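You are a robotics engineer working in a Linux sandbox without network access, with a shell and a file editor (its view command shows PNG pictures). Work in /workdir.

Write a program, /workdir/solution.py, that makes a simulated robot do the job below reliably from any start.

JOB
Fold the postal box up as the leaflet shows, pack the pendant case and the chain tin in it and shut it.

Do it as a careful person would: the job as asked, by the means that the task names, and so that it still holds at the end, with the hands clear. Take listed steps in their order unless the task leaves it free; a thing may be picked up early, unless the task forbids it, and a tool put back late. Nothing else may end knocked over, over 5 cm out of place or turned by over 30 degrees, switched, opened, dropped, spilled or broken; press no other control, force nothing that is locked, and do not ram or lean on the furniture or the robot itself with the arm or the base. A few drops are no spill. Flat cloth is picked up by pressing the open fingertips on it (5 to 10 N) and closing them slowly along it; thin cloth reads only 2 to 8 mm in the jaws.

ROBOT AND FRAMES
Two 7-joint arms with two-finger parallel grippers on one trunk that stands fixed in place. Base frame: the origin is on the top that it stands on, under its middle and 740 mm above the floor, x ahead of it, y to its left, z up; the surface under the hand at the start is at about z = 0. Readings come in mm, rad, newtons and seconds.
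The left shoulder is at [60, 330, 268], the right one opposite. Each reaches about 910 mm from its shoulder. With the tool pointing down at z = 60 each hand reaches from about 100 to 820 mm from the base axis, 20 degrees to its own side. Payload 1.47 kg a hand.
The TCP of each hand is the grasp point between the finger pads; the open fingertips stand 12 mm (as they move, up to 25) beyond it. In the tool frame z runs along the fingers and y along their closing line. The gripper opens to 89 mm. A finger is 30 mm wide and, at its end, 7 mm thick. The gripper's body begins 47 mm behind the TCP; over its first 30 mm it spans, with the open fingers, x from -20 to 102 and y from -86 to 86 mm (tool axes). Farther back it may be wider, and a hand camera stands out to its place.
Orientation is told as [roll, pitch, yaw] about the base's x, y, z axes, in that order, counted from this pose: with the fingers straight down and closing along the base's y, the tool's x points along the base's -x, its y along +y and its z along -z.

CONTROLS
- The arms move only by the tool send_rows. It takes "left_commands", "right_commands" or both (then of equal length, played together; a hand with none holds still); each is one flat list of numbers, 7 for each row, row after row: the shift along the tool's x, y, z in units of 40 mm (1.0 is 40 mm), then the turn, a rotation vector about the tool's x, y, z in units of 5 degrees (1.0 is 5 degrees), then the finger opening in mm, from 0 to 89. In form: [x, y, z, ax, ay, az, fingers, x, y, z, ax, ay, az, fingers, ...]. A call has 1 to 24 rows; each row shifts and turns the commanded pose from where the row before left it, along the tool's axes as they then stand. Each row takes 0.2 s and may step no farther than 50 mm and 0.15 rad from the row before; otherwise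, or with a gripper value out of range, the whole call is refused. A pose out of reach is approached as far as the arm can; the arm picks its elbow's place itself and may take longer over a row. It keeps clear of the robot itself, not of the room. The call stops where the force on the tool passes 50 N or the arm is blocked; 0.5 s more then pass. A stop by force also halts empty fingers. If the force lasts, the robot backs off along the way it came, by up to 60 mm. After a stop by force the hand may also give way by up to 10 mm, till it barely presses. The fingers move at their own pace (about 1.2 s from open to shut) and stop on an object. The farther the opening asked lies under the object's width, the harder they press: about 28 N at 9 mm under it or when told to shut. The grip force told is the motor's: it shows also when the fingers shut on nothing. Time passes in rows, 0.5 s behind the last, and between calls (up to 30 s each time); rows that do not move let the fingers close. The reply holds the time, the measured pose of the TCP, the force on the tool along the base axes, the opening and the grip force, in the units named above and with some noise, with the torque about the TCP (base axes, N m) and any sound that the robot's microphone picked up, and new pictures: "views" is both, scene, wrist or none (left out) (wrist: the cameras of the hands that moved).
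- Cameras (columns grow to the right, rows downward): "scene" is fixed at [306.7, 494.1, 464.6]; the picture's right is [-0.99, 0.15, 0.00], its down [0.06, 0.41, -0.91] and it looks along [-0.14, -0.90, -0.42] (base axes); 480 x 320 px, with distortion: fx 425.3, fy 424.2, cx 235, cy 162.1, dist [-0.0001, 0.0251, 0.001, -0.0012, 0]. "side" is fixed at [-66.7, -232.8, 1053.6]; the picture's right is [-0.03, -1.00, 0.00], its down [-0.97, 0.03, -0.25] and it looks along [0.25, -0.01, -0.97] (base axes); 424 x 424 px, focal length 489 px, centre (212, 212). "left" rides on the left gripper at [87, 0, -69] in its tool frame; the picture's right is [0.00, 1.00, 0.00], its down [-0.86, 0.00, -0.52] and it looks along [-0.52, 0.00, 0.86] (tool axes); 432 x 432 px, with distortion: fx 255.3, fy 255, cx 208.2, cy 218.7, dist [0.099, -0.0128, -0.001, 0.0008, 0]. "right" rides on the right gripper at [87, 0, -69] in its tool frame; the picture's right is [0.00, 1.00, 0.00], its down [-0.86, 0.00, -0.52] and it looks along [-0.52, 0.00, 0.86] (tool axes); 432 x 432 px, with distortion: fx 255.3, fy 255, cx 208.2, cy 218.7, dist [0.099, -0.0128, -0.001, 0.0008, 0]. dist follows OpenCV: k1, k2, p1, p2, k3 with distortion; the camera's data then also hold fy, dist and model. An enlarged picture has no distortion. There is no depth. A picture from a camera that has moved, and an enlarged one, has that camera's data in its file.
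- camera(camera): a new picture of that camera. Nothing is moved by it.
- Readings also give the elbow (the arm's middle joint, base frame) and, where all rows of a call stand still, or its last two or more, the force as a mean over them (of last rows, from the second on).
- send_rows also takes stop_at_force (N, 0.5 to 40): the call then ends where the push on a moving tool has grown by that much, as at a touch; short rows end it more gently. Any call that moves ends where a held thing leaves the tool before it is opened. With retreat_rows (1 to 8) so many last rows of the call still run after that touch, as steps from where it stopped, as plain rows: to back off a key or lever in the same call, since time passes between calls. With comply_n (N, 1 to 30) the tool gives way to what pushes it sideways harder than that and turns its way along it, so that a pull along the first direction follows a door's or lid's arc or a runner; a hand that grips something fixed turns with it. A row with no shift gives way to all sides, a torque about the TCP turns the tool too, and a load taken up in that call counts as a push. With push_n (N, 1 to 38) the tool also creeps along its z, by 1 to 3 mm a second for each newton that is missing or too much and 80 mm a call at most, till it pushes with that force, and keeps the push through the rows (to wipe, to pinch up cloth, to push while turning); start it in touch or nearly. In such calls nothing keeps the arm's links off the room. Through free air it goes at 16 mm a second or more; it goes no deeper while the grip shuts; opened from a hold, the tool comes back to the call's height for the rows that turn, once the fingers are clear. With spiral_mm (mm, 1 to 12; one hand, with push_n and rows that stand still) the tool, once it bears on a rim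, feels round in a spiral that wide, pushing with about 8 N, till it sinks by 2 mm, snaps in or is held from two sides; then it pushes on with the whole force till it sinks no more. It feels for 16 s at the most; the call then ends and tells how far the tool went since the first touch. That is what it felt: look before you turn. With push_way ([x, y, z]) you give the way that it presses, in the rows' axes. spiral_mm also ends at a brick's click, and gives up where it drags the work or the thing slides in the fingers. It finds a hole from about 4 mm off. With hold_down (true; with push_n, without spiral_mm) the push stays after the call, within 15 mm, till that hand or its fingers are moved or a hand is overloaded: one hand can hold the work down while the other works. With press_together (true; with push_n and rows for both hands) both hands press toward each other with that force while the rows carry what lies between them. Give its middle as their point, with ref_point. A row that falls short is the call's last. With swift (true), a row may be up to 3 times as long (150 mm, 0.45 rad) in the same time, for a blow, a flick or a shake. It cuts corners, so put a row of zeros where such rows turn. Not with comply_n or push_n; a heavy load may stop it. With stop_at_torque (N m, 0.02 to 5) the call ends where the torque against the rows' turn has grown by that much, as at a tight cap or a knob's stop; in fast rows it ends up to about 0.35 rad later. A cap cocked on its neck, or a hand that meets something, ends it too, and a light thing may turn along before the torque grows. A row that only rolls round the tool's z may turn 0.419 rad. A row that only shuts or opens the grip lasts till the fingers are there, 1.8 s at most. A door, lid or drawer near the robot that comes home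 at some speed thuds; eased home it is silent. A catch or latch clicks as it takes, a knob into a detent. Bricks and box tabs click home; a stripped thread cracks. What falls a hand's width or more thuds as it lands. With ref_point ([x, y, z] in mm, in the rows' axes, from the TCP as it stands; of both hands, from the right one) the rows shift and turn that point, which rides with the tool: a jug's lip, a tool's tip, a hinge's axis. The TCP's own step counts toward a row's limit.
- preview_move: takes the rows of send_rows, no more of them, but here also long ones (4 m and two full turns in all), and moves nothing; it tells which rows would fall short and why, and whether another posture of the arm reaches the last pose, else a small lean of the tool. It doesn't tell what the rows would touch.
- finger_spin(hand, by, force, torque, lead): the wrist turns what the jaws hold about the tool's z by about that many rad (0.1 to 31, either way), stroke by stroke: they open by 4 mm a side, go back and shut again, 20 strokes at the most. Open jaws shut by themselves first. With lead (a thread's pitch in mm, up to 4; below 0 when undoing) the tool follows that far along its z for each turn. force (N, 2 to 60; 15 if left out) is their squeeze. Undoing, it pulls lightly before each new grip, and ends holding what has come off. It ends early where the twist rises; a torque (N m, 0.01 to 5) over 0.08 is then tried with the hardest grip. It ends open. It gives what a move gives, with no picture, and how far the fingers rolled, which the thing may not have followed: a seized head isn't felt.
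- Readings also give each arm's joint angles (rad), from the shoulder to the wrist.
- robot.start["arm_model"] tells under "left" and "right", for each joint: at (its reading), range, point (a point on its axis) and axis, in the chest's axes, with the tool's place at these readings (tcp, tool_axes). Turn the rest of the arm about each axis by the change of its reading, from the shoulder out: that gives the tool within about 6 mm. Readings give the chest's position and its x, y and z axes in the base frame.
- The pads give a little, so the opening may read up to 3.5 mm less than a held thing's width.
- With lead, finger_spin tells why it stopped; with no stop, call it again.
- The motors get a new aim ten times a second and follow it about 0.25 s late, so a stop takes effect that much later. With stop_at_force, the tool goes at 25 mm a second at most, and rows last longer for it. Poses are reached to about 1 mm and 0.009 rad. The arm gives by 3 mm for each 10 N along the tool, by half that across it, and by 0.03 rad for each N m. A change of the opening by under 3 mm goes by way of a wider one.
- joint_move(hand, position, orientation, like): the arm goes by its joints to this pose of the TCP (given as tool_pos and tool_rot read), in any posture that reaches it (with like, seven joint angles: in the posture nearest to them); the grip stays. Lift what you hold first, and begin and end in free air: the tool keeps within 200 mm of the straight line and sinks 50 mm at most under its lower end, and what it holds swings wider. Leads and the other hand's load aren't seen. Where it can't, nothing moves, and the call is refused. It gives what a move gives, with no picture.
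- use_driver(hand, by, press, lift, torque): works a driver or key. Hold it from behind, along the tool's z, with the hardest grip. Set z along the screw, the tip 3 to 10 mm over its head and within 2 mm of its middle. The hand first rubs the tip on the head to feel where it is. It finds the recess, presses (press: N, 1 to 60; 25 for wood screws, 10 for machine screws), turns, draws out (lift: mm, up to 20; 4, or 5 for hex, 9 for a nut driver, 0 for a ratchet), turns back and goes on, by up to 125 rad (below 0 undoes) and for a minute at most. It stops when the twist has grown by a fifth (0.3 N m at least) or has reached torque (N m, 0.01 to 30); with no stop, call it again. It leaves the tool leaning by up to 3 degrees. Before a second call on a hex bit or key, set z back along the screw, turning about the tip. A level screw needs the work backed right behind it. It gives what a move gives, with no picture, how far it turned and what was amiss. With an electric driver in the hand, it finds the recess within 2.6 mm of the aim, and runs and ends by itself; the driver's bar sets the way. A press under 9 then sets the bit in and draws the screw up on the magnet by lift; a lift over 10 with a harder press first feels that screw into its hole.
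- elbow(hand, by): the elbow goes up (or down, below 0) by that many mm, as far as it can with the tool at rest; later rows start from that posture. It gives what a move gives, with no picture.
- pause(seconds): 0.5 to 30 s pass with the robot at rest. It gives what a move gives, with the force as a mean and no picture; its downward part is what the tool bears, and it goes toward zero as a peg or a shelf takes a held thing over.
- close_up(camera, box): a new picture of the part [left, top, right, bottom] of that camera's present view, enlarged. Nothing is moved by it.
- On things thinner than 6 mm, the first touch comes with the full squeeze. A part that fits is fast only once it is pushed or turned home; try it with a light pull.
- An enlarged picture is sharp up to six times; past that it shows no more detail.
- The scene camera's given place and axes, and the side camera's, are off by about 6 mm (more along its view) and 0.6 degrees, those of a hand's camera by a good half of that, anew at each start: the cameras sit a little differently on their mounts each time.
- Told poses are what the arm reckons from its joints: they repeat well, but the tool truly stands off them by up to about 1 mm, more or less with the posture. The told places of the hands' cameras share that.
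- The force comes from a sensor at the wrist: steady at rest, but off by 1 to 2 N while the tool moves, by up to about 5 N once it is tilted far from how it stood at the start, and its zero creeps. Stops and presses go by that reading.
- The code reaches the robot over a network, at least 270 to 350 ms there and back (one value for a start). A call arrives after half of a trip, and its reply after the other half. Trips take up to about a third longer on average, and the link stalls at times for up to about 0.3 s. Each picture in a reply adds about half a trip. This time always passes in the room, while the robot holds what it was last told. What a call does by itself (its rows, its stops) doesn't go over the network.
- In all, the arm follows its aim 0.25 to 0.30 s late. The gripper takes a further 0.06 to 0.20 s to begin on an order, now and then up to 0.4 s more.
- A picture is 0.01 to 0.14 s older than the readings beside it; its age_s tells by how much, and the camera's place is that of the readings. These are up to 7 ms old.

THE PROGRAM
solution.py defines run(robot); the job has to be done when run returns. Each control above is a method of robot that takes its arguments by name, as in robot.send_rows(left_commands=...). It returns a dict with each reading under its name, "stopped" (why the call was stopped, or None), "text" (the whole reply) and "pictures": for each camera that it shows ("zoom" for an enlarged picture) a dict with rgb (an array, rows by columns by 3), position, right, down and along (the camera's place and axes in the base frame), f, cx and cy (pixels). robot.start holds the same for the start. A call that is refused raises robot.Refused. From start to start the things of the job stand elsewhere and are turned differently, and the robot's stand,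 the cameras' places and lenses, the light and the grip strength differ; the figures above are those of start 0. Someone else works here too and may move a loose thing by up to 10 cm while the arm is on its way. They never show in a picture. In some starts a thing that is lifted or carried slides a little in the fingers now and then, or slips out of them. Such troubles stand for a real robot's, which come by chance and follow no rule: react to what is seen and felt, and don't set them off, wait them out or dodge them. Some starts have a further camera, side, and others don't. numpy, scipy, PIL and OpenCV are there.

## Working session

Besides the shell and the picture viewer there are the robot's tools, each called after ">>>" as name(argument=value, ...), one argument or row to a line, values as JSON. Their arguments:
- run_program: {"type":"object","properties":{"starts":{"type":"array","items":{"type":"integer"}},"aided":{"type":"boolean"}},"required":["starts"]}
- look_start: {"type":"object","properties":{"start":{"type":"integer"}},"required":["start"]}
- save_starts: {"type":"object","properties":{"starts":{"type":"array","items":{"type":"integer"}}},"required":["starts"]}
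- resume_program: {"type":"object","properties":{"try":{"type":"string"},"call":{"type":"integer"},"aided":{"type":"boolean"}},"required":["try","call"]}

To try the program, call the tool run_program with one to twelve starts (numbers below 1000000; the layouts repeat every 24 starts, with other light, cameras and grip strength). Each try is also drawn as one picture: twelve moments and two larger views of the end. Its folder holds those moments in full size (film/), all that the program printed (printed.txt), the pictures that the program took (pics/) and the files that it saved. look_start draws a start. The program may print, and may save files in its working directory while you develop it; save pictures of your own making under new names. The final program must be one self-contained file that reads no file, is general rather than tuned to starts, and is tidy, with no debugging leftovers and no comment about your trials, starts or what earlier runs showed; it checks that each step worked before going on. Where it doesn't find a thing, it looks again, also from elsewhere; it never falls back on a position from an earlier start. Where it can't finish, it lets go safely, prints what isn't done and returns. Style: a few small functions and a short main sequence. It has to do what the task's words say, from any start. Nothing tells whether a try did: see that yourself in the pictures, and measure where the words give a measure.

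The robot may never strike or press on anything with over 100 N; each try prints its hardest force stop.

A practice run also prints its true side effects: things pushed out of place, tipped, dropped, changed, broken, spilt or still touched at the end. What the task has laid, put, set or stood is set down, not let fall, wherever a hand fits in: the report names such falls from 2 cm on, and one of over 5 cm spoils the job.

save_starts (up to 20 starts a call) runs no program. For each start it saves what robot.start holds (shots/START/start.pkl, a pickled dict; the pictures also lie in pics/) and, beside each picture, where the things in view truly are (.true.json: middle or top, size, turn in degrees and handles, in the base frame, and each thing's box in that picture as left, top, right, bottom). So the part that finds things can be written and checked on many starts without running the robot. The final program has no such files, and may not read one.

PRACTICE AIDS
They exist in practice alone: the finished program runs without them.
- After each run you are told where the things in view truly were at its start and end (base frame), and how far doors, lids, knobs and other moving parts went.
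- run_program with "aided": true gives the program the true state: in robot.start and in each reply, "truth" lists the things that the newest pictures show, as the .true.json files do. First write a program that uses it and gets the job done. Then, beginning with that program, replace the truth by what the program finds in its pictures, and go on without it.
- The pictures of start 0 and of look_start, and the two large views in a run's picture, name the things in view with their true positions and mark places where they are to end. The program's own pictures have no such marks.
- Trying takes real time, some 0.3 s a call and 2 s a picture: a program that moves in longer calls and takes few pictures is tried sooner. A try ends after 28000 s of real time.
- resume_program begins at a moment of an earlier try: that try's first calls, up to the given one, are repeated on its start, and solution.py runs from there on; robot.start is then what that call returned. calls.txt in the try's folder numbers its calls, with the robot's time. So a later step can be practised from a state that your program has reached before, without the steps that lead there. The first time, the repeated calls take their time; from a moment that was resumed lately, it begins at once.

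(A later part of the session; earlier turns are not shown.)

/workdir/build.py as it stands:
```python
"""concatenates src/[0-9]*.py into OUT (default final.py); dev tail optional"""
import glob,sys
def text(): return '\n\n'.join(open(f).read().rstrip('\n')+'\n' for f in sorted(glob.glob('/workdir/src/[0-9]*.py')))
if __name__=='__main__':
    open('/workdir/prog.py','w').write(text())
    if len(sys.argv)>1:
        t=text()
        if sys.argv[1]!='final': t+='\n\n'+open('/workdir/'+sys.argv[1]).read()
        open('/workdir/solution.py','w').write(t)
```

```bash
cd /workdir; export OMP_NUM_THREADS=1 OPENBLAS_NUM_THREADS=1; python3 build.py; (timeout 560 python3 t_plan.py 0 1 2 3 4 5 6 7 8 9 10 11 > v/plan.txt 2>&1 &); cat t_see.py | head -40; cat lay.py | head -40; cat dry.py; tail -22 solution.py
```

```text
from sv import *
from prog import *
import lay
np.set_printoptions(precision=2,suppress=True)
def views_of(log,tr):
    ps=pics(log); col={c:table_colour([p for k,p,r in ps if k==c]) for c in {k for k,p,r in ps}}
    return [View(k,p,col[k],tr.mount(k)) for k,p,r in ps]
def paint(v):
    im=np.zeros(v.table.shape+(3,),np.uint8)+90
    for m,c in ((v.dark,(0,0,0)),(v.black,(120,0,160)),(v.white,(255,255,255)),(v.table,(0,140,0)),(v.card,(240,200,120)),(v.wood,(170,70,0))): im[m]=c
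    return im
if __name__=='__main__':
    ims=[]
    for s in (2,7,8,9):
        V=views_of(survey(s),Tracker()); ims+=[paint(v) for v in V[4:10]]
    show(ims,6,250)
import json,numpy as np,cv2,glob
def truth(s):
    th={}
    for f in glob.glob(f'/workdir/shots/{s}/pics/*.true.json'):
        for t in json.load(open(f))['things']: th[t['name']]=t
    return th
HALF=[(0,-179),(81.5,-179),(84,-130),(88,-123),(88,-71.6),(89.8,-71.6),(89.8,-127),(126,-127),(136,-107),(138,-68),(138,68),(136,107),(126,127),(89.8,127),(89.8,71.6),(86.5,71.6),(86.5,122.6),(82,128),(98,135),(112,152),(125,174),(125,231),(82,247.5),(77.5,255.7),(65.5,298.5)]
OUT=np.array(HALF+[(-u,v) for u,v in HALF[::-1]])
def R2(d): a=np.radians(d); return np.array([[np.cos(a),-np.sin(a)],[np.sin(a),np.cos(a)]])
def rect(c,yaw,a,b): return np.array([[-a,-b],[a,-b],[a,b],[-a,b]])/2@R2(yaw).T+c[:2]
def draw(s,extra=(),k=.2):
    im=np.full((int(950*k),int(1500*k),3),255,np.uint8)
    px=lambda P:np.round(np.stack([(750-np.array(P)[...,1])*k,(750-np.array(P)[...,0])*k],-1)).astype(np.int32)
    th=truth(s); b=th['postal box']
    cv2.fillPoly(im,[px(OUT@R2(b['yaw']).T+b['centre'][:2])],(150,200,230))
    for n,col in (('postal box leaflet',(200,120,60)),('order board',(40,80,140))):
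        if n in th: t=th[n]; cv2.fillPoly(im,[px(rect(np.array(t['centre']),t['yaw'],*t['size'][:2]))],col)
    for c,r in (((0,0),52),((60,330),63),((60,-330),63)):
        cv2.circle(im,tuple(px(c)),int(r*k),(90,90,90),-1)
    for c in ((60,330),(60,-330)): cv2.circle(im,tuple(px(c)),int(215*k),(190,190,190),1)
    for (x,y,yaw),col in extra: cv2.polylines(im,[px(OUT@R2(yaw).T+[x,y])],True,col,1)
    cv2.putText(im,str(s),(3,14),0,.5,(0,0,0)); cv2.rectangle(im,(0,0),im.shape[1::-1],(0,0,0))
    return im
if __name__=='__main__':
    ims=[draw(s) for s in range(24)]
    cv2.imwrite('v/s.png',np.vstack([np.hstack(ims[i:i+4]) for i in range(0,24,4)]))
"""dev: runs solution.py on a kinematic stand-in (no physics). usage: dry.py START [resume]"""
import sys,os,copy,runpy,glob
sys.path.insert(0,'/workdir')
from pl import *
from rec import _read
import lay
class Fake:
    class Refused(Exception): pass
    def __init__(s,st,res):
        s.start=start(st); s.truth=list(lay.truth(st).values())
        if res:
            run,call=map(int,open('/workdir/resume.txt').read().split())
            old=_read(glob.glob(f'/workdir/runs/{run:03d}_*/rec.pkl')[0])[:call+1]
            s.start=dict(s.start)
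            for n,k,r in old:
                if isinstance(r,dict):
                    s.start.update(r)
                    if r.get('truth'): s.truth=r['truth']
        s.r=dict(s.start); s.p={h:(*read_pose(s.r,h),s.r[h+'_opening']) for h in('left','right')}; s.n=0
    def out(s):
        r=dict(s.r); r['stopped']=None; r['truth']=s.truth if s.n<3 and r['t']<10 else []; r['t']=r['t']+1; s.n+=1
        for h,(p,R,g) in s.p.items():
            r[h+'_tool_pos']=p; r[h+'_tool_rot']=Rot.from_matrix(R@DOWN.T).as_euler('xyz'); r[h+'_opening']=g; r[h+'_force']=np.array([0,0,0.])
        s.r=r; return r
    def chk(s):
        if np.linalg.norm(s.p['left'][0]-s.p['right'][0])<300:
            d=gap(s.p['left'],s.p['right'])
            if d<8 and getattr(s,'w',-1)!=s.n: print('!! hands',round(d,1),'call',s.n+1,file=sys.stderr); s.w=s.n
    def send_rows(s,left_commands=None,right_commands=None,**kw):
        rows={h:np.reshape(c,(-1,7)) for h,c in(('left',left_commands),('right',right_commands)) if c}
        for i in range(len(list(rows.values())[0])):
            for h,c in rows.items():
                w=c[i]; p,R,g=s.p[h]; assert len(c)<=24 and np.linalg.norm(w[:3])*40<=50 and np.radians(np.linalg.norm(w[3:6])*5)<=.15 and 0<=w[6]<=89
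                s.p[h]=(p+R@w[:3]*40,R@Rot.from_rotvec(np.radians(w[3:6]*5)).as_matrix(),w[6])
            s.chk()
        return s.out()
    def joint_move(s,hand,position,orientation,like=None):
        s.p[hand]=(np.array(position),Rot.from_euler('xyz',orientation).as_matrix()@DOWN,s.p[hand][2]); s.chk()
        if like: s.r[hand+'_joint angles']=np.array(like)
        return s.out()
    def __getattr__(s,n): return lambda **kw:s.out()
os.makedirs('/tmp/dry',exist_ok=True); os.chdir('/tmp/dry')
_p,_C=Job.press,Job.C
Job.press=lambda s,*a,**k:_p(s,*a,**k) if s.robot._old else 0
Job.C=lambda s,h:_C(s,h) if s.robot._old else np.eye(3)*.05
f=Fake(int(sys.argv[1]),len(sys.argv)>2)
runpy.run_path('/workdir/solution.py')['run'](f); print('dry ok',f.n,file=sys.stderr)
    """How many mm the fingertips give for each N."""
    *frames, (tcp, axes) = link_frames(hand, joints)
    tip = tcp + 25 * axes[:, 2]
    arms = np.array([np.cross(frame @ axis, tip - origin) for (origin, frame), axis in zip(frames, JOINT_AXES)])
    return 0.12 * np.eye(3) + 0.16 * np.outer(axes[:, 2], axes[:, 2]) + arms.T * JOINT_GIVE @ arms


import pickle
def run(robot):
    log=[robot.start]; st=robot.start
    order=sorted(HANDS,key=lambda h:st[h+'_tool_pos'][1]*(1 if h=='left' else -1))
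    for cam in (-90,0,90):
        for h in order:
            s=1 if h=='left' else -1
            pose=Pose(np.array([310,230*s,318.]),tool(cam*s),89)
            q,sp=solve(h,pose)
            r=robot.joint_move(hand=h,position=pose.tcp.tolist(),orientation=Rotation.from_matrix(pose.axes@TOOL_DOWN).as_euler('xyz').tolist(),like=q.tolist())
            if r['stopped']: print(r['stopped'])
        for h in order: log.append(robot.camera(camera=h))
    for c in ('scene','side'):
        if c in st['pictures']: log.append(robot.camera(camera=c))
    pickle.dump(log,open('survey.pkl','wb'))
```

View /workdir/start0/pics/000_side.png

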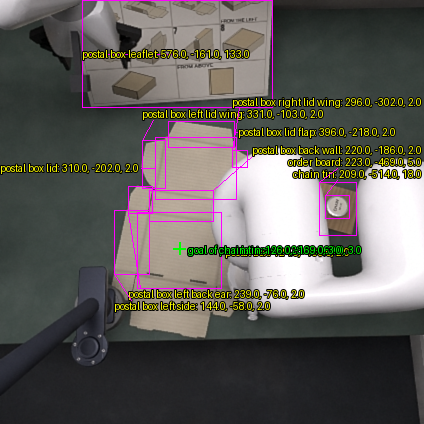

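>>> run_program(
  starts=[13,14,15,16,17,18,19,20,21,22,23,12],
  aided=true,
)

```text
start 13: the program ran to its end; ended at 21 s after 14 calls; force stops 0; side effects: none; picture: runs/034_start13/film.png
truly, at the start (base frame, mm): postal box middle [145.0, 136.0, 2.0], turned 75.0 degrees; pendant case middle [206.0, 528.0, 19.0], turned -36.0 degrees; postal box inside top [143.0, 136.0, 3.0], turned 75.0 degrees; chain tin middle [151.0, 452.0, 18.0], turned -36.0 degrees; postal box inner wall middle [294.0, 96.0, 2.0], turned to -0.0 degrees (shut 90.0, open 0.0); postal box wall top middle [267.0, 103.0, 2.0], turned to -0.0 degrees (shut 90.0, open 0.0); postal box front wall middle [239.0, 111.0, 2.0], turned to -0.0 degrees (shut 90.0, open 0.0); postal box right front ear middle [268.0, 219.0, 2.0], turned to -0.0 degrees (shut 90.0, open 0.0); postal box left front ear middle [210.0, 2.0, 2.0], turned to -0.0 degrees (shut 90.0, open 0.0); postal box right side middle [174.0, 244.0, 2.0], turned to -0.0 degrees (shut 90.0, open 0.0); postal box left side middle [116.0, 27.0, 2.0], turned to -0.0 degrees (shut 90.0, open 0.0); order board middle [179.0, 490.0, 5.0], turned -36.0 degrees
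truly, at the end (base frame, mm): postal box middle [145.0, 136.0, 2.0], turned 75.0 degrees; pendant case middle [206.0, 528.0, 19.0], turned -36.0 degrees; postal box inside top [143.0, 136.0, 3.0], turned 75.0 degrees; chain tin middle [151.0, 452.0, 18.0], turned -36.0 degrees; postal box right front ear middle [268.0, 219.0, 2.0], turned to -0.0 degrees (shut 90.0, open 0.0); postal box wall top middle [267.0, 103.0, 2.0], turned to -0.0 degrees (shut 90.0, open 0.0); postal box inner wall middle [294.0, 96.0, 2.0], turned to -0.0 degrees (shut 90.0, open 0.0); postal box right side middle [174.0, 244.0, 2.0], turned to -0.0 degrees (shut 90.0, open 0.0); postal box front wall middle [239.0, 111.0, 2.0], turned to -0.0 degrees (shut 90.0, open 0.0); postal box right back ear middle [80.0, 269.0, 2.0], turned to 0.0 degrees (shut 90.0, open 0.0); postal box left front ear middle [210.0, 2.0, 2.0], turned to -0.0 degrees (shut 90.0, open 0.0); postal box back wall middle [51.0, 161.0, 2.0], turned to -0.0 degrees (shut 90.0, open 0.0); postal box left side middle [116.0, 27.0, 2.0], turned to -0.0 degrees (shut 90.0, open 0.0); order board middle [179.0, 490.0, 5.0], turned -36.0 degrees
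truly, parts that move: postal box inner wall turns from 90 (shut) to 0 (open) degrees: -0 at the start, -0 to -0 on the way, -0 at the end; postal box wall top turns from 90 (shut) to 0 (open) degrees: -0 at the start, -0 to -0 on the way, -0 at the end; postal box front wall turns from 90 (shut) to 0 (open) degrees: -0 at the start, -0 to -0 on the way, -0 at the end; postal box right front ear turns from 90 (shut) to 0 (open) degrees: -0 at the start, -0 to -0 on the way, -0 at the end; postal box left front ear turns from 90 (shut) to 0 (open) degrees: -0 at the start, -0 to -0 on the way, -0 at the end; postal box right side turns from 90 (shut) to 0 (open) degrees: -0 at the start, -0 to -0 on the way, -0 at the end; postal box left side turns from 90 (shut) to 0 (open) degrees: -0 at the start, -0 to -0 on the way, -0 at the end; postal box right back ear turns from 90 (shut) to 0 (open) degrees: 0 at the start, 0 to 0 on the way, 0 at the end

start 14: the program ran to its end; ended at 23 s after 14 calls; force stops 0; side effects: none; picture: runs/034_start14/film.png
truly, at the start (base frame, mm): postal box middle [248.0, 96.0, 2.0], turned 56.0 degrees; pendant case middle [271.0, -249.0, 19.0], turned -110.0 degrees; postal box inside top [247.0, 97.0, 3.0], turned 56.0 degrees; chain tin middle [183.0, -217.0, 18.0], turned -110.0 degrees; postal box leaflet middle [570.0, 175.0, 133.0], turned -91.0 degrees; postal box inner wall middle [376.0, 9.0, 2.0], turned to -0.0 degrees (shut 90.0, open 0.0); postal box wall top middle [353.0, 25.0, 2.0], turned to -0.0 degrees (shut 90.0, open 0.0); postal box front wall middle [329.0, 41.0, 2.0], turned to -0.0 degrees (shut 90.0, open 0.0); postal box right front ear middle [392.0, 134.0, 2.0],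 turned to -0.0 degrees (shut 90.0, open 0.0); order board middle [227.0, -233.0, 5.0], turned -110.0 degrees; postal box left front ear middle [266.0, -51.0, 2.0], turned to -0.0 degrees (shut 90.0, open 0.0); postal box right side middle [312.0, 189.0, 2.0], turned to -0.0 degrees (shut 90.0, open 0.0); postal box left side middle [185.0, 4.0, 2.0], turned to -0.0 degrees (shut 90.0, open 0.0); postal box back wall middle [168.0, 151.0, 2.0], turned to -0.0 degrees (shut 90.0, open 0.0); postal box right back ear middle [231.0, 243.0, 2.0], turned to 0.0 degrees (shut 90.0, open 0.0)
truly, at the end (base frame, mm): postal box middle [248.0, 96.0, 2.0], turned 56.0 degrees; pendant case middle [271.0, -249.0, 19.0], turned -110.0 degrees; postal box inside top [247.0, 97.0, 3.0], turned 56.0 degrees; chain tin middle [183.0, -217.0, 18.0], turned -110.0 degrees; postal box right side middle [312.0, 189.0, 2.0], turned to -0.0 degrees (shut 90.0, open 0.0); order board middle [227.0, -233.0, 5.0], turned -110.0 degrees; postal box right back ear middle [231.0, 243.0, 2.0], turned to 0.0 degrees (shut 90.0, open 0.0); postal box right front ear middle [392.0, 134.0, 2.0], turned to -0.0 degrees (shut 90.0, open 0.0); postal box leaflet middle [570.0, 175.0, 133.0], turned -91.0 degrees; postal box back wall middle [168.0, 151.0, 2.0], turned to -0.0 degrees (shut 90.0, open 0.0); postal box right lid wing middle [146.0, 288.0, 2.0], turned to 0.0 degrees (shut 90.0, open 0.0); postal box left front ear middle [266.0, -51.0, 2.0], turned to -0.0 degrees (shut 90.0, open 0.0); postal box front wall middle [329.0, 41.0, 2.0], turned to -0.0 degrees (shut 90.0, open 0.0); postal box wall top middle [353.0, 25.0, 2.0], turned to -0.0 degrees (shut 90.0, open 0.0); postal box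 lid middle [92.0, 203.0, 2.0], turned to 0.0 degrees (shut 90.0, open 0.0); postal box inner wall middle [376.0, 9.0, 2.0], turned to -0.0 degrees (shut 90.0, open 0.0)
truly, parts that move: postal box inner wall turns from 90 (shut) to 0 (open) degrees: -0 at the start, -0 to -0 on the way, -0 at the end; postal box wall top turns from 90 (shut) to 0 (open) degrees: -0 at the start, -0 to -0 on the way, -0 at the end; postal box front wall turns from 90 (shut) to 0 (open) degrees: -0 at the start, -0 to -0 on the way, -0 at the end; postal box right front ear turns from 90 (shut) to 0 (open) degrees: -0 at the start, -0 to -0 on the way, -0 at the end; postal box left front ear turns from 90 (shut) to 0 (open) degrees: -0 at the start, -0 to -0 on the way, -0 at the end; postal box right side turns from 90 (shut) to 0 (open) degrees: -0 at the start, -0 to -0 on the way, -0 at the end; postal box left side turns from 90 (shut) to 0 (open) degrees: -0 at the start, -0 to -0 on the way, -0 at the end; postal box back wall turns from 90 (shut) to 0 (open) degrees: -0 at the start, -0 to -0 on the way, -0 at the end

start 15: the program ran to its end; ended at 20 s after 14 calls; force stops 0; side effects: none; picture: runs/034_start15/film.png
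truly, at the start (base frame, mm): postal box middle [150.0, 135.0, 2.0], turned -94.0 degrees; pendant case middle [224.0, -185.0, 19.0], turned -123.0 degrees; postal box inside top [151.0, 135.0, 3.0], turned -94.0 degrees; chain tin middle [146.0, -133.0, 18.0], turned -123.0 degrees; postal box leaflet middle [603.0, 85.0, 133.0], turned -89.0 degrees; postal box lid flap middle [426.0, 118.0, 2.0], turned to 0.0 degrees (shut 90.0, open 0.0); postal box lid middle [339.0, 123.0, 2.0], turned to 0.0 degrees (shut 90.0, open 0.0); postal box right lid wing middle [335.0, 22.0, 2.0], turned to 0.0 degrees (shut 90.0, open 0.0); postal box left lid wing middle [348.0, 224.0, 2.0], turned to 0.0 degrees (shut 90.0, open 0.0); postal box back wall middle [247.0, 129.0, 2.0], turned to -0.0 degrees (shut 90.0, open 0.0); postal box right back ear middle [239.0, 17.0, 2.0], turned to 0.0 degrees (shut 90.0, open 0.0); postal box left back ear middle [253.0, 241.0, 2.0], turned to 0.0 degrees (shut 90.0, open 0.0); order board middle [185.0, -159.0, 5.0], turned -123.0 degrees; postal box right side middle [143.0, 23.0, 2.0], turned to -0.0 degrees (shut 90.0, open 0.0); postal box left side middle [157.0, 247.0, 2.0], turned to -0.0 degrees (shut 90.0, open 0.0)
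truly, at the end (base frame, mm): postal box middle [150.0, 135.0, 2.0], turned -94.0 degrees; pendant case middle [224.0, -185.0, 19.0], turned -123.0 degrees; postal box inside top [151.0, 135.0, 3.0], turned -94.0 degrees; chain tin middle [146.0, -133.0, 18.0], turned -123.0 degrees; postal box left lid wing middle [348.0, 224.0, 2.0], turned to 0.0 degrees (shut 90.0, open 0.0); postal box left back ear middle [253.0, 241.0, 2.0], turned to 0.0 degrees (shut 90.0, open 0.0); postal box lid middle [339.0, 123.0, 2.0], turned to 0.0 degrees (shut 90.0, open 0.0); postal box back wall middle [247.0, 129.0, 2.0], turned to -0.0 degrees (shut 90.0, open 0.0); order board middle [185.0, -159.0, 5.0], turned -123.0 degrees; postal box left side middle [157.0, 247.0, 2.0], turned to -0.0 degrees (shut 90.0, open 0.0); postal box lid flap middle [426.0, 118.0, 2.0], turned to 0.0 degrees (shut 90.0, open 0.0); postal box right lid wing middle [335.0, 22.0, 2.0], turned to 0.0 degrees (shut 90.0, open 0.0); postal box right back ear middle [239.0, 17.0, 2.0], turned to 0.0 degrees (shut 90.0, open 0.0); postal box leaflet middle [603.0, 85.0, 133.0], turned -89.0 degrees; postal box left front ear middle [60.0, 253.0, 2.0], turned to -0.0 degrees (shut 90.0, open 0.0); postal box right side middle [143.0, 23.0, 2.0], turned to -0.0 degrees (shut 90.0, open 0.0)
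truly, parts that move: postal box lid flap turns from 90 (shut) to 0 (open) degrees: 0 at the start, 0 to 0 on the way, 0 at the end; postal box lid turns from 90 (shut) to 0 (open) degrees: 0 at the start, 0 to 0 on the way, 0 at the end; postal box right lid wing turns from 90 (shut) to 0 (open) degrees: 0 at the start, 0 to 0 on the way, 0 at the end; postal box left lid wing turns from 90 (shut) to 0 (open) degrees: 0 at the start, 0 to 0 on the way, 0 at the end; postal box back wall turns from 90 (shut) to 0 (open) degrees: -0 at the start, -0 to -0 on the way, -0 at the end; postal box right back ear turns from 90 (shut) to 0 (open) degrees: 0 at the start, 0 to 0 on the way, 0 at the end; postal box left back ear turns from 90 (shut) to 0 (open) degrees: 0 at the start, 0 to 0 on the way, 0 at the end; postal box right side turns from 90 (shut) to 0 (open) degrees: -0 at the start, -0 to -0 on the way, -0 at the end

start 16: the program ran to its end; ended at 20 s after 14 calls; force stops 0; side effects: none; picture: runs/034_start16/film.png
truly, at the start (base frame, mm): postal box middle [139.0, 140.0, 2.0], turned -78.0 degrees; pendant case middle [236.0, -207.0, 19.0], turned 150.0 degrees; postal box inside top [141.0, 140.0, 3.0], turned -78.0 degrees; chain tin middle [282.0, -125.0, 18.0], turned 150.0 degrees; order board middle [259.0, -166.0, 5.0], turned 150.0 degrees; postal box lid middle [324.0, 179.0, 2.0], turned to 0.0 degrees (shut 90.0, open 0.0); postal box lid flap middle [410.0, 197.0, 2.0], turned to 0.0 degrees (shut 90.0, open 0.0); postal box right lid wing middle [348.0, 81.0, 2.0], turned to 0.0 degrees (shut 90.0, open 0.0); postal box leaflet middle [603.0, 127.0, 133.0], turned -93.0 degrees; postal box back wall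 middle [234.0, 160.0, 2.0], turned to -0.0 degrees (shut 90.0, open 0.0); postal box left lid wing middle [306.0, 279.0, 2.0], turned to 0.0 degrees (shut 90.0, open 0.0); postal box right back ear middle [257.0, 51.0, 2.0], turned to 0.0 degrees (shut 90.0, open 0.0); postal box left back ear middle [211.0, 270.0, 2.0], turned to 0.0 degrees (shut 90.0, open 0.0); postal box right side middle [162.0, 30.0, 2.0], turned to -0.0 degrees (shut 90.0, open 0.0); postal box left side middle [116.0, 250.0, 2.0], turned to -0.0 degrees (shut 90.0, open 0.0)
truly, at the end (base frame, mm): postal box middle [139.0, 140.0, 2.0], turned -78.0 degrees; pendant case middle [236.0, -207.0, 19.0], turned 150.0 degrees; postal box inside top [141.0, 140.0, 3.0], turned -78.0 degrees; chain tin middle [282.0, -125.0, 18.0], turned 150.0 degrees; postal box left lid wing middle [306.0, 279.0, 2.0], turned to 0.0 degrees (shut 90.0, open 0.0); postal box lid middle [324.0, 179.0, 2.0], turned to 0.0 degrees (shut 90.0, open 0.0); order board middle [259.0, -166.0, 5.0], turned 150.0 degrees; postal box back wall middle [234.0, 160.0, 2.0], turned to -0.0 degrees (shut 90.0, open 0.0); postal box lid flap middle [410.0, 197.0, 2.0], turned to 0.0 degrees (shut 90.0, open 0.0); postal box left back ear middle [211.0, 270.0, 2.0], turned to 0.0 degrees (shut 90.0, open 0.0); postal box right lid wing middle [348.0, 81.0, 2.0], turned to 0.0 degrees (shut 90.0, open 0.0); postal box right back ear middle [257.0, 51.0, 2.0], turned to 0.0 degrees (shut 90.0, open 0.0); postal box left side middle [116.0, 250.0, 2.0], turned to -0.0 degrees (shut 90.0, open 0.0); postal box leaflet middle [603.0, 127.0, 133.0], turned -93.0 degrees; postal box right side middle [162.0, 30.0, 2.0], turned to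 -0.0 degrees (shut 90.0, open 0.0); postal box front wall middle [44.0, 120.0, 2.0], turned to -0.0 degrees (shut 90.0, open 0.0)
truly, parts that move: postal box lid turns from 90 (shut) to 0 (open) degrees: 0 at the start, 0 to 0 on the way, 0 at the end; postal box lid flap turns from 90 (shut) to 0 (open) degrees: 0 at the start, 0 to 0 on the way, 0 at the end; postal box right lid wing turns from 90 (shut) to 0 (open) degrees: 0 at the start, 0 to 0 on the way, 0 at the end; postal box back wall turns from 90 (shut) to 0 (open) degrees: -0 at the start, -0 to -0 on the way, -0 at the end; postal box left lid wing turns from 90 (shut) to 0 (open) degrees: 0 at the start, 0 to 0 on the way, 0 at the end; postal box right back ear turns from 90 (shut) to 0 (open) degrees: 0 at the start, 0 to 0 on the way, 0 at the end; postal box left back ear turns from 90 (shut) to 0 (open) degrees: 0 at the start, 0 to 0 on the way, 0 at the end; postal box right side turns from 90 (shut) to 0 (open) degrees: -0 at the start, -0 to -0 on the way, -0 at the end

start 17: the program ran to its end; ended at 21 s after 14 calls; force stops 0; side effects: none; picture: runs/034_start17/film.png
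truly, at the start (base frame, mm): postal box middle [178.0, 119.0, 2.0], turned -61.0 degrees; pendant case middle [279.0, -198.0, 19.0], turned -21.0 degrees; postal box inside top [180.0, 120.0, 3.0], turned -61.0 degrees; chain tin middle [246.0, -286.0, 18.0], turned -21.0 degrees; postal box right lid wing middle [395.0, 124.0, 2.0], turned to 0.0 degrees (shut 90.0, open 0.0); postal box right back ear middle [317.0, 68.0, 2.0], turned to 0.0 degrees (shut 90.0, open 0.0); postal box leaflet middle [617.0, 131.0, 133.0], turned -90.0 degrees; order board middle [262.0, -242.0, 5.0], turned -21.0 degrees; postal box lid middle [344.0, 211.0, 2.0], turned to 0.0 degrees (shut 90.0, open 0.0); postal box back wall middle [263.0, 167.0, 2.0], turned to -0.0 degrees (shut 90.0, open 0.0); postal box right side middle [232.0, 21.0, 2.0], turned to -0.0 degrees (shut 90.0, open 0.0); postal box lid flap middle [420.0, 254.0, 2.0], turned to 0.0 degrees (shut 90.0, open 0.0); postal box left lid wing middle [297.0, 301.0, 2.0], turned to 0.0 degrees (shut 90.0, open 0.0); postal box left back ear middle [208.0, 264.0, 2.0], turned to 0.0 degrees (shut 90.0, open 0.0); postal box right front ear middle [147.0, -26.0, 2.0], turned to -0.0 degrees (shut 90.0, open 0.0); postal box front wall middle [93.0, 72.0, 2.0], turned to -0.0 degrees (shut 90.0, open 0.0)
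truly, at the end (base frame, mm): postal box middle [178.0, 119.0, 2.0], turned -61.0 degrees; pendant case middle [279.0, -198.0, 19.0], turned -21.0 degrees; postal box inside top [180.0, 120.0, 3.0], turned -61.0 degrees; chain tin middle [246.0, -286.0, 18.0], turned -21.0 degrees; order board middle [262.0, -242.0, 5.0], turned -21.0 degrees; postal box lid middle [344.0, 211.0, 2.0], turned to 0.0 degrees (shut 90.0, open 0.0); postal box left lid wing middle [297.0, 301.0, 2.0], turned to 0.0 degrees (shut 90.0, open 0.0); postal box back wall middle [263.0, 167.0, 2.0], turned to -0.0 degrees (shut 90.0, open 0.0); postal box left back ear middle [208.0, 264.0, 2.0], turned to 0.0 degrees (shut 90.0, open 0.0); postal box lid flap middle [420.0, 254.0, 2.0], turned to 0.0 degrees (shut 90.0, open 0.0); postal box right lid wing middle [395.0, 124.0, 2.0], turned to 0.0 degrees (shut 90.0, open 0.0); postal box right back ear middle [317.0, 68.0, 2.0], turned to 0.0 degrees (shut 90.0, open 0.0); postal box left side middle [124.0, 218.0, 2.0], turned to -0.0 degrees (shut 90.0, open 0.0); postal box right side middle [232.0, 21.0, 2.0], turned to -0.0 degrees (shut 90.0, open 0.0); postal box leaflet middle [617.0, 131.0, 133.0], turned -90.0 degrees; postal box right front ear middle [147.0, -26.0, 2.0], turned to -0.0 degrees (shut 90.0, open 0.0)
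truly, parts that move: postal box right lid wing turns from 90 (shut) to 0 (open) degrees: 0 at the start, 0 to 0 on the way, 0 at the end; postal box right back ear turns from 90 (shut) to 0 (open) degrees: 0 at the start, 0 to 0 on the way, 0 at the end; postal box lid turns from 90 (shut) to 0 (open) degrees: 0 at the start, 0 to 0 on the way, 0 at the end; postal box back wall turns from 90 (shut) to 0 (open) degrees: -0 at the start, -0 to -0 on the way, -0 at the end; postal box right side turns from 90 (shut) to 0 (open) degrees: -0 at the start, -0 to -0 on the way, -0 at the end; postal box lid flap turns from 90 (shut) to 0 (open) degrees: 0 at the start, 0 to 0 on the way, 0 at the end; postal box left lid wing turns from 90 (shut) to 0 (open) degrees: 0 at the start, 0 to 0 on the way, 0 at the end; postal box left back ear turns from 90 (shut) to 0 (open) degrees: 0 at the start, 0 to 0 on the way, 0 at the end

start 18: the program ran to its end; ended at 22 s after 14 calls; force stops 0; side effects: none; picture: runs/034_start18/film.png
truly, at the start (base frame, mm): postal box middle [146.0, 158.0, 2.0], turned -64.0 degrees; pendant case middle [228.0, -221.0, 19.0], turned -169.0 degrees; postal box inside top [148.0, 159.0, 3.0], turned -64.0 degrees; chain tin middle [210.0, -128.0, 18.0], turned -169.0 degrees; postal box lid flap middle [394.0, 281.0, 2.0], turned to 0.0 degrees (shut 90.0, open 0.0); postal box lid middle [316.0, 242.0, 2.0], turned to 0.0 degrees (shut 90.0, open 0.0); postal box right lid wing middle [364.0, 153.0, 2.0], turned to 0.0 degrees (shut 90.0, open 0.0); postal box leaflet middle [600.0, 138.0, 133.0], turned -93.0 degrees; postal box left lid wing middle [274.0, 334.0, 2.0], turned to 0.0 degrees (shut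 90.0, open 0.0); postal box back wall middle [233.0, 201.0, 2.0], turned to -0.0 degrees (shut 90.0, open 0.0); postal box right back ear middle [283.0, 101.0, 2.0], turned to 0.0 degrees (shut 90.0, open 0.0); order board middle [219.0, -174.0, 5.0], turned -169.0 degrees; postal box left back ear middle [183.0, 301.0, 2.0], turned to 0.0 degrees (shut 90.0, open 0.0); postal box right side middle [196.0, 57.0, 2.0], turned to -0.0 degrees (shut 90.0, open 0.0); postal box left side middle [96.0, 258.0, 2.0], turned to -0.0 degrees (shut 90.0, open 0.0)
truly, at the end (base frame, mm): postal box middle [146.0, 158.0, 2.0], turned -64.0 degrees; pendant case middle [228.0, -221.0, 19.0], turned -169.0 degrees; postal box inside top [148.0, 159.0, 3.0], turned -64.0 degrees; chain tin middle [210.0, -128.0, 18.0], turned -169.0 degrees; postal box lid middle [316.0, 242.0, 2.0], turned to 0.0 degrees (shut 90.0, open 0.0); postal box back wall middle [233.0, 201.0, 2.0], turned to -0.0 degrees (shut 90.0, open 0.0); postal box right lid wing middle [364.0, 153.0, 2.0], turned to 0.0 degrees (shut 90.0, open 0.0); order board middle [219.0, -174.0, 5.0], turned -169.0 degrees; postal box lid flap middle [394.0, 281.0, 2.0], turned to 0.0 degrees (shut 90.0, open 0.0); postal box left lid wing middle [274.0, 334.0, 2.0], turned to 0.0 degrees (shut 90.0, open 0.0); postal box right back ear middle [283.0, 101.0, 2.0], turned to 0.0 degrees (shut 90.0, open 0.0); postal box left back ear middle [183.0, 301.0, 2.0], turned to 0.0 degrees (shut 90.0, open 0.0); postal box leaflet middle [600.0, 138.0, 133.0], turned -93.0 degrees; postal box right side middle [196.0, 57.0, 2.0], turned to -0.0 degrees (shut 90.0, open 0.0); postal box left side middle [96.0, 258.0, 2.0],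 turned to -0.0 degrees (shut 90.0, open 0.0); postal box front wall middle [59.0, 115.0, 2.0], turned to -0.0 degrees (shut 90.0, open 0.0)
truly, parts that move: postal box lid flap turns from 90 (shut) to 0 (open) degrees: 0 at the start, 0 to 0 on the way, 0 at the end; postal box lid turns from 90 (shut) to 0 (open) degrees: 0 at the start, 0 to 0 on the way, 0 at the end; postal box right lid wing turns from 90 (shut) to 0 (open) degrees: 0 at the start, 0 to 0 on the way, 0 at the end; postal box left lid wing turns from 90 (shut) to 0 (open) degrees: 0 at the start, 0 to 0 on the way, 0 at the end; postal box back wall turns from 90 (shut) to 0 (open) degrees: -0 at the start, -0 to -0 on the way, -0 at the end; postal box right back ear turns from 90 (shut) to 0 (open) degrees: 0 at the start, 0 to 0 on the way, 0 at the end; postal box left back ear turns from 90 (shut) to 0 (open) degrees: 0 at the start, 0 to 0 on the way, 0 at the end; postal box right side turns from 90 (shut) to 0 (open) degrees: -0 at the start, -0 to -0 on the way, -0 at the end

start 19: the program ran to its end; ended at 22 s after 14 calls; force stops 0; side effects: none; picture: runs/034_start19/film.png
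truly, at the start (base frame, mm): postal box middle [247.0, -236.0, 2.0], turned 24.0 degrees; pendant case middle [55.0, -698.0, 19.0], turned -161.0 degrees; postal box inside top [247.0, -235.0, 3.0], turned 24.0 degrees; chain tin middle [25.0, -609.0, 18.0], turned -161.0 degrees; postal box right back ear middle [311.0, -103.0, 2.0], turned to 0.0 degrees (shut 90.0, open 0.0); postal box right side middle [350.0, -192.0, 2.0], turned to -0.0 degrees (shut 90.0, open 0.0); postal box right lid wing middle [263.0, -20.0, 2.0], turned to 0.0 degrees (shut 90.0, open 0.0); order board middle [40.0, -654.0, 5.0], turned -161.0 degrees; postal box right front ear middle [389.0, -281.0, 2.0], turned to -0.0 degrees (shut 90.0, open 0.0); postal box back wall middle [209.0, -147.0, 2.0], turned to -0.0 degrees (shut 90.0, open 0.0); postal box lid middle [172.0, -63.0, 2.0], turned to 0.0 degrees (shut 90.0, open 0.0); postal box leaflet middle [561.0, -379.0, 133.0], turned -98.0 degrees; postal box lid flap middle [137.0, 17.0, 2.0], turned to 0.0 degrees (shut 90.0, open 0.0); postal box front wall middle [286.0, -326.0, 2.0], turned to -0.0 degrees (shut 90.0, open 0.0); postal box wall top middle [298.0, -352.0, 2.0], turned to -0.0 degrees (shut 90.0, open 0.0); polishing cloth middle [336.0, 296.0, 17.0], its own corners [[271.0, 356.0, 12.0], [249.0, 283.0, 10.0], [399.0, 276.0, 1.0], [387.0, 393.0, 1.0]], 25% lying open
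truly, at the end (base frame, mm): postal box middle [247.0, -236.0, 2.0], turned 24.0 degrees; pendant case middle [55.0, -698.0, 19.0], turned -161.0 degrees; postal box inside top [247.0, -235.0, 3.0], turned 24.0 degrees; chain tin middle [25.0, -609.0, 18.0], turned -161.0 degrees; polishing cloth middle [336.0, 296.0, 17.0], its own corners [[271.0, 356.0, 12.0], [249.0, 283.0, 10.0], [399.0, 276.0, 1.0], [387.0, 393.0, 1.0]], 25% lying open; postal box right side middle [350.0, -192.0, 2.0], turned to -0.0 degrees (shut 90.0, open 0.0); postal box right front ear middle [389.0, -281.0, 2.0], turned to -0.0 degrees (shut 90.0, open 0.0); postal box front wall middle [286.0, -326.0, 2.0], turned to -0.0 degrees (shut 90.0, open 0.0); postal box wall top middle [298.0, -352.0, 2.0], turned to -0.0 degrees (shut 90.0, open 0.0); postal box right back ear middle [311.0, -103.0, 2.0], turned to 0.0 degrees (shut 90.0, open 0.0); postal box back wall middle [209.0, -147.0, 2.0], turned to -0.0 degrees (shut 90.0, open 0.0); postal box inner wall middle [309.0, -378.0, 2.0], turned to -0.0 degrees (shut 90.0, open 0.0); postal box left side middle [145.0, -281.0, 2.0], turned to -0.0 degrees (shut 90.0, open 0.0); postal box leaflet middle [561.0, -379.0, 133.0], turned -98.0 degrees; postal box left front ear middle [184.0, -371.0, 2.0], turned to -0.0 degrees (shut 90.0, open 0.0); postal box left back ear middle [106.0, -193.0, 2.0], turned to 0.0 degrees (shut 90.0, open 0.0)
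truly, parts that move: postal box right back ear turns from 90 (shut) to 0 (open) degrees: 0 at the start, 0 to 0 on the way, 0 at the end; postal box right side turns from 90 (shut) to 0 (open) degrees: -0 at the start, -0 to -0 on the way, -0 at the end; postal box right lid wing turns from 90 (shut) to 0 (open) degrees: 0 at the start, 0 to 0 on the way, 0 at the end; postal box right front ear turns from 90 (shut) to 0 (open) degrees: -0 at the start, -0 to -0 on the way, -0 at the end; postal box back wall turns from 90 (shut) to 0 (open) degrees: -0 at the start, -0 to -0 on the way, -0 at the end; postal box lid turns from 90 (shut) to 0 (open) degrees: 0 at the start, 0 to 0 on the way, 0 at the end; postal box lid flap turns from 90 (shut) to 0 (open) degrees: 0 at the start, 0 to 0 on the way, 0 at the end; postal box front wall turns from 90 (shut) to 0 (open) degrees: -0 at the start, -0 to -0 on the way, -0 at the end

start 20: the program ran to its end; ended at 21 s after 14 calls; force stops 0; side effects: none; picture: runs/034_start20/film.png
truly, at the start (base frame, mm): postal box middle [94.0, -184.0, 2.0], turned 89.0 degrees; pendant case middle [119.0, 198.0, 19.0], turned 9.0 degrees; postal box inside top [93.0, -184.0, 3.0], turned 89.0 degrees; chain tin middle [134.0, 105.0, 18.0], turned 9.0 degrees; postal box inner wall middle [249.0, -187.0, 2.0], turned to -0.0 degrees (shut 90.0, open 0.0); postal box left front ear middle [190.0, -298.0, 2.0], turned to -0.0 degrees (shut 90.0, open 0.0); postal box wall top middle [221.0, -186.0, 2.0], turned to -0.0 degrees (shut 90.0, open 0.0); postal box front wall middle [192.0, -186.0, 2.0], turned to -0.0 degrees (shut 90.0, open 0.0); order board middle [126.0, 151.0, 5.0], turned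 9.0 degrees; postal box right front ear middle [194.0, -74.0, 2.0], turned to -0.0 degrees (shut 90.0, open 0.0); postal box left side middle [93.0, -296.0, 2.0], turned to -0.0 degrees (shut 90.0, open 0.0)
truly, at the end (base frame, mm): postal box middle [94.0, -184.0, 2.0], turned 89.0 degrees; pendant case middle [119.0, 198.0, 19.0], turned 9.0 degrees; postal box inside top [93.0, -184.0, 3.0], turned 89.0 degrees; chain tin middle [134.0, 105.0, 18.0], turned 9.0 degrees; postal box inner wall middle [249.0, -187.0, 2.0], turned to -0.0 degrees (shut 90.0, open 0.0); postal box wall top middle [221.0, -186.0, 2.0], turned to -0.0 degrees (shut 90.0, open 0.0); postal box front wall middle [192.0, -186.0, 2.0], turned to -0.0 degrees (shut 90.0, open 0.0); postal box left front ear middle [190.0, -298.0, 2.0], turned to -0.0 degrees (shut 90.0, open 0.0); postal box right front ear middle [194.0, -74.0, 2.0], turned to -0.0 degrees (shut 90.0, open 0.0); order board middle [126.0, 151.0, 5.0], turned 9.0 degrees; postal box left side middle [93.0, -296.0, 2.0], turned to -0.0 degrees (shut 90.0, open 0.0); postal box right side middle [96.0, -72.0, 2.0], turned to -0.0 degrees (shut 90.0, open 0.0)
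truly, parts that move: postal box inner wall turns from 90 (shut) to 0 (open) degrees: -0 at the start, -0 to -0 on the way, -0 at the end; postal box left front ear turns from 90 (shut) to 0 (open) degrees: -0 at the start, -0 to -0 on the way, -0 at the end; postal box wall top turns from 90 (shut) to 0 (open) degrees: -0 at the start, -0 to -0 on the way, -0 at the end; postal box front wall turns from 90 (shut) to 0 (open) degrees: -0 at the start, -0 to -0 on the way, -0 at the end; postal box right front ear turns from 90 (shut) to 0 (open) degrees: -0 at the start, -0 to -0 on the way, -0 at the end; postal box left side turns from 90 (shut) to 0 (open) degrees: -0 at the start, -0 to -0 on the way, -0 at the end; postal box right side turns from 90 (shut) to 0 (open) degrees: -0 at the start, -0 to -0 on the way, -0 at the end

start 21: the program ran to its end; ended at 20 s after 14 calls; force stops 0; side effects: none; picture: runs/034_start21/film.png
truly, at the start (base frame, mm): postal box middle [69.0, 164.0, 2.0], turned -71.0 degrees; pendant case middle [215.0, -76.0, 19.0], turned -15.0 degrees; postal box inside top [71.0, 165.0, 3.0], turned -71.0 degrees; chain tin middle [191.0, -167.0, 18.0], turned -15.0 degrees; postal box leaflet middle [534.0, 173.0, 133.0], turned -87.0 degrees; postal box lid flap middle [331.0, 255.0, 2.0], turned to 0.0 degrees (shut 90.0, open 0.0); order board middle [203.0, -122.0, 5.0], turned -15.0 degrees; postal box lid middle [248.0, 227.0, 2.0], turned to 0.0 degrees (shut 90.0, open 0.0); postal box right lid wing middle [284.0, 132.0, 2.0], turned to 0.0 degrees (shut 90.0, open 0.0); postal box left lid wing middle [218.0, 323.0, 2.0], turned to 0.0 degrees (shut 90.0, open 0.0); postal box right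 back ear middle [198.0, 90.0, 2.0], turned to 0.0 degrees (shut 90.0, open 0.0); postal box back wall middle [161.0, 196.0, 2.0], turned to -0.0 degrees (shut 90.0, open 0.0); postal box left back ear middle [124.0, 302.0, 2.0], turned to 0.0 degrees (shut 90.0, open 0.0)
truly, at the end (base frame, mm): postal box middle [69.0, 164.0, 2.0], turned -71.0 degrees; pendant case middle [215.0, -76.0, 19.0], turned -15.0 degrees; postal box inside top [71.0, 165.0, 3.0], turned -71.0 degrees; chain tin middle [191.0, -167.0, 18.0], turned -15.0 degrees; postal box lid flap middle [331.0, 255.0, 2.0], turned to 0.0 degrees (shut 90.0, open 0.0); postal box leaflet middle [534.0, 173.0, 133.0], turned -87.0 degrees; postal box lid middle [248.0, 227.0, 2.0], turned to 0.0 degrees (shut 90.0, open 0.0); postal box right lid wing middle [284.0, 132.0, 2.0], turned to 0.0 degrees (shut 90.0, open 0.0); postal box left lid wing middle [218.0, 323.0, 2.0], turned to 0.0 degrees (shut 90.0, open 0.0); order board middle [203.0, -122.0, 5.0], turned -15.0 degrees; postal box back wall middle [161.0, 196.0, 2.0], turned to -0.0 degrees (shut 90.0, open 0.0); postal box right back ear middle [198.0, 90.0, 2.0], turned to 0.0 degrees (shut 90.0, open 0.0); postal box left back ear middle [124.0, 302.0, 2.0], turned to 0.0 degrees (shut 90.0, open 0.0); postal box right side middle [106.0, 59.0, 2.0], turned to -0.0 degrees (shut 90.0, open 0.0); postal box left side middle [33.0, 270.0, 2.0], turned to -0.0 degrees (shut 90.0, open 0.0)
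truly, parts that move: postal box lid flap turns from 90 (shut) to 0 (open) degrees: 0 at the start, 0 to 0 on the way, 0 at the end; postal box lid turns from 90 (shut) to 0 (open) degrees: 0 at the start, 0 to 0 on the way, 0 at the end; postal box right lid wing turns from 90 (shut) to 0 (open) degrees: 0 at the start, 0 to 0 on the way, 0 at the end; postal box left lid wing turns from 90 (shut) to 0 (open) degrees: 0 at the start, 0 to 0 on the way, 0 at the end; postal box right back ear turns from 90 (shut) to 0 (open) degrees: 0 at the start, 0 to 0 on the way, 0 at the end; postal box back wall turns from 90 (shut) to 0 (open) degrees: -0 at the start, -0 to -0 on the way, -0 at the end; postal box left back ear turns from 90 (shut) to 0 (open) degrees: 0 at the start, 0 to 0 on the way, 0 at the end; postal box right side turns from 90 (shut) to 0 (open) degrees: -0 at the start, -0 to -0 on the way, -0 at the end

start 22: the program ran to its end; ended at 20 s after 14 calls; force stops 0; side effects: none; picture: runs/034_start22/film.png
truly, at the start (base frame, mm): postal box middle [168.0, 151.0, 2.0], turned -90.0 degrees; pendant case middle [86.0, -155.0, 19.0], turned 75.0 degrees; postal box inside top [170.0, 151.0, 3.0], turned -90.0 degrees; chain tin middle [177.0, -180.0, 18.0], turned 75.0 degrees; postal box left lid wing middle [361.0, 251.0, 2.0], turned to 0.0 degrees (shut 90.0, open 0.0); postal box left back ear middle [266.0, 262.0, 2.0], turned to 0.0 degrees (shut 90.0, open 0.0); postal box lid middle [358.0, 150.0, 2.0], turned to 0.0 degrees (shut 90.0, open 0.0); postal box leaflet middle [574.0, 122.0, 133.0], turned -100.0 degrees; postal box lid flap middle [445.0, 150.0, 2.0], turned to 0.0 degrees (shut 90.0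, open 0.0); postal box back wall middle [266.0, 150.0, 2.0], turned to -0.0 degrees (shut 90.0, open 0.0); postal box right lid wing middle [360.0, 49.0, 2.0], turned to 0.0 degrees (shut 90.0, open 0.0); postal box left side middle [169.0, 263.0, 2.0], turned to -0.0 degrees (shut 90.0, open 0.0); postal box right back ear middle [264.0, 38.0, 2.0], turned to 0.0 degrees (shut 90.0, open 0.0); postal box right side middle [168.0, 39.0, 2.0], turned to -0.0 degrees (shut 90.0, open 0.0); order board middle [131.0, -167.0, 5.0], turned 75.0 degrees; postal box left front ear middle [71.0, 263.0, 2.0], turned to -0.0 degrees (shut 90.0, open 0.0)
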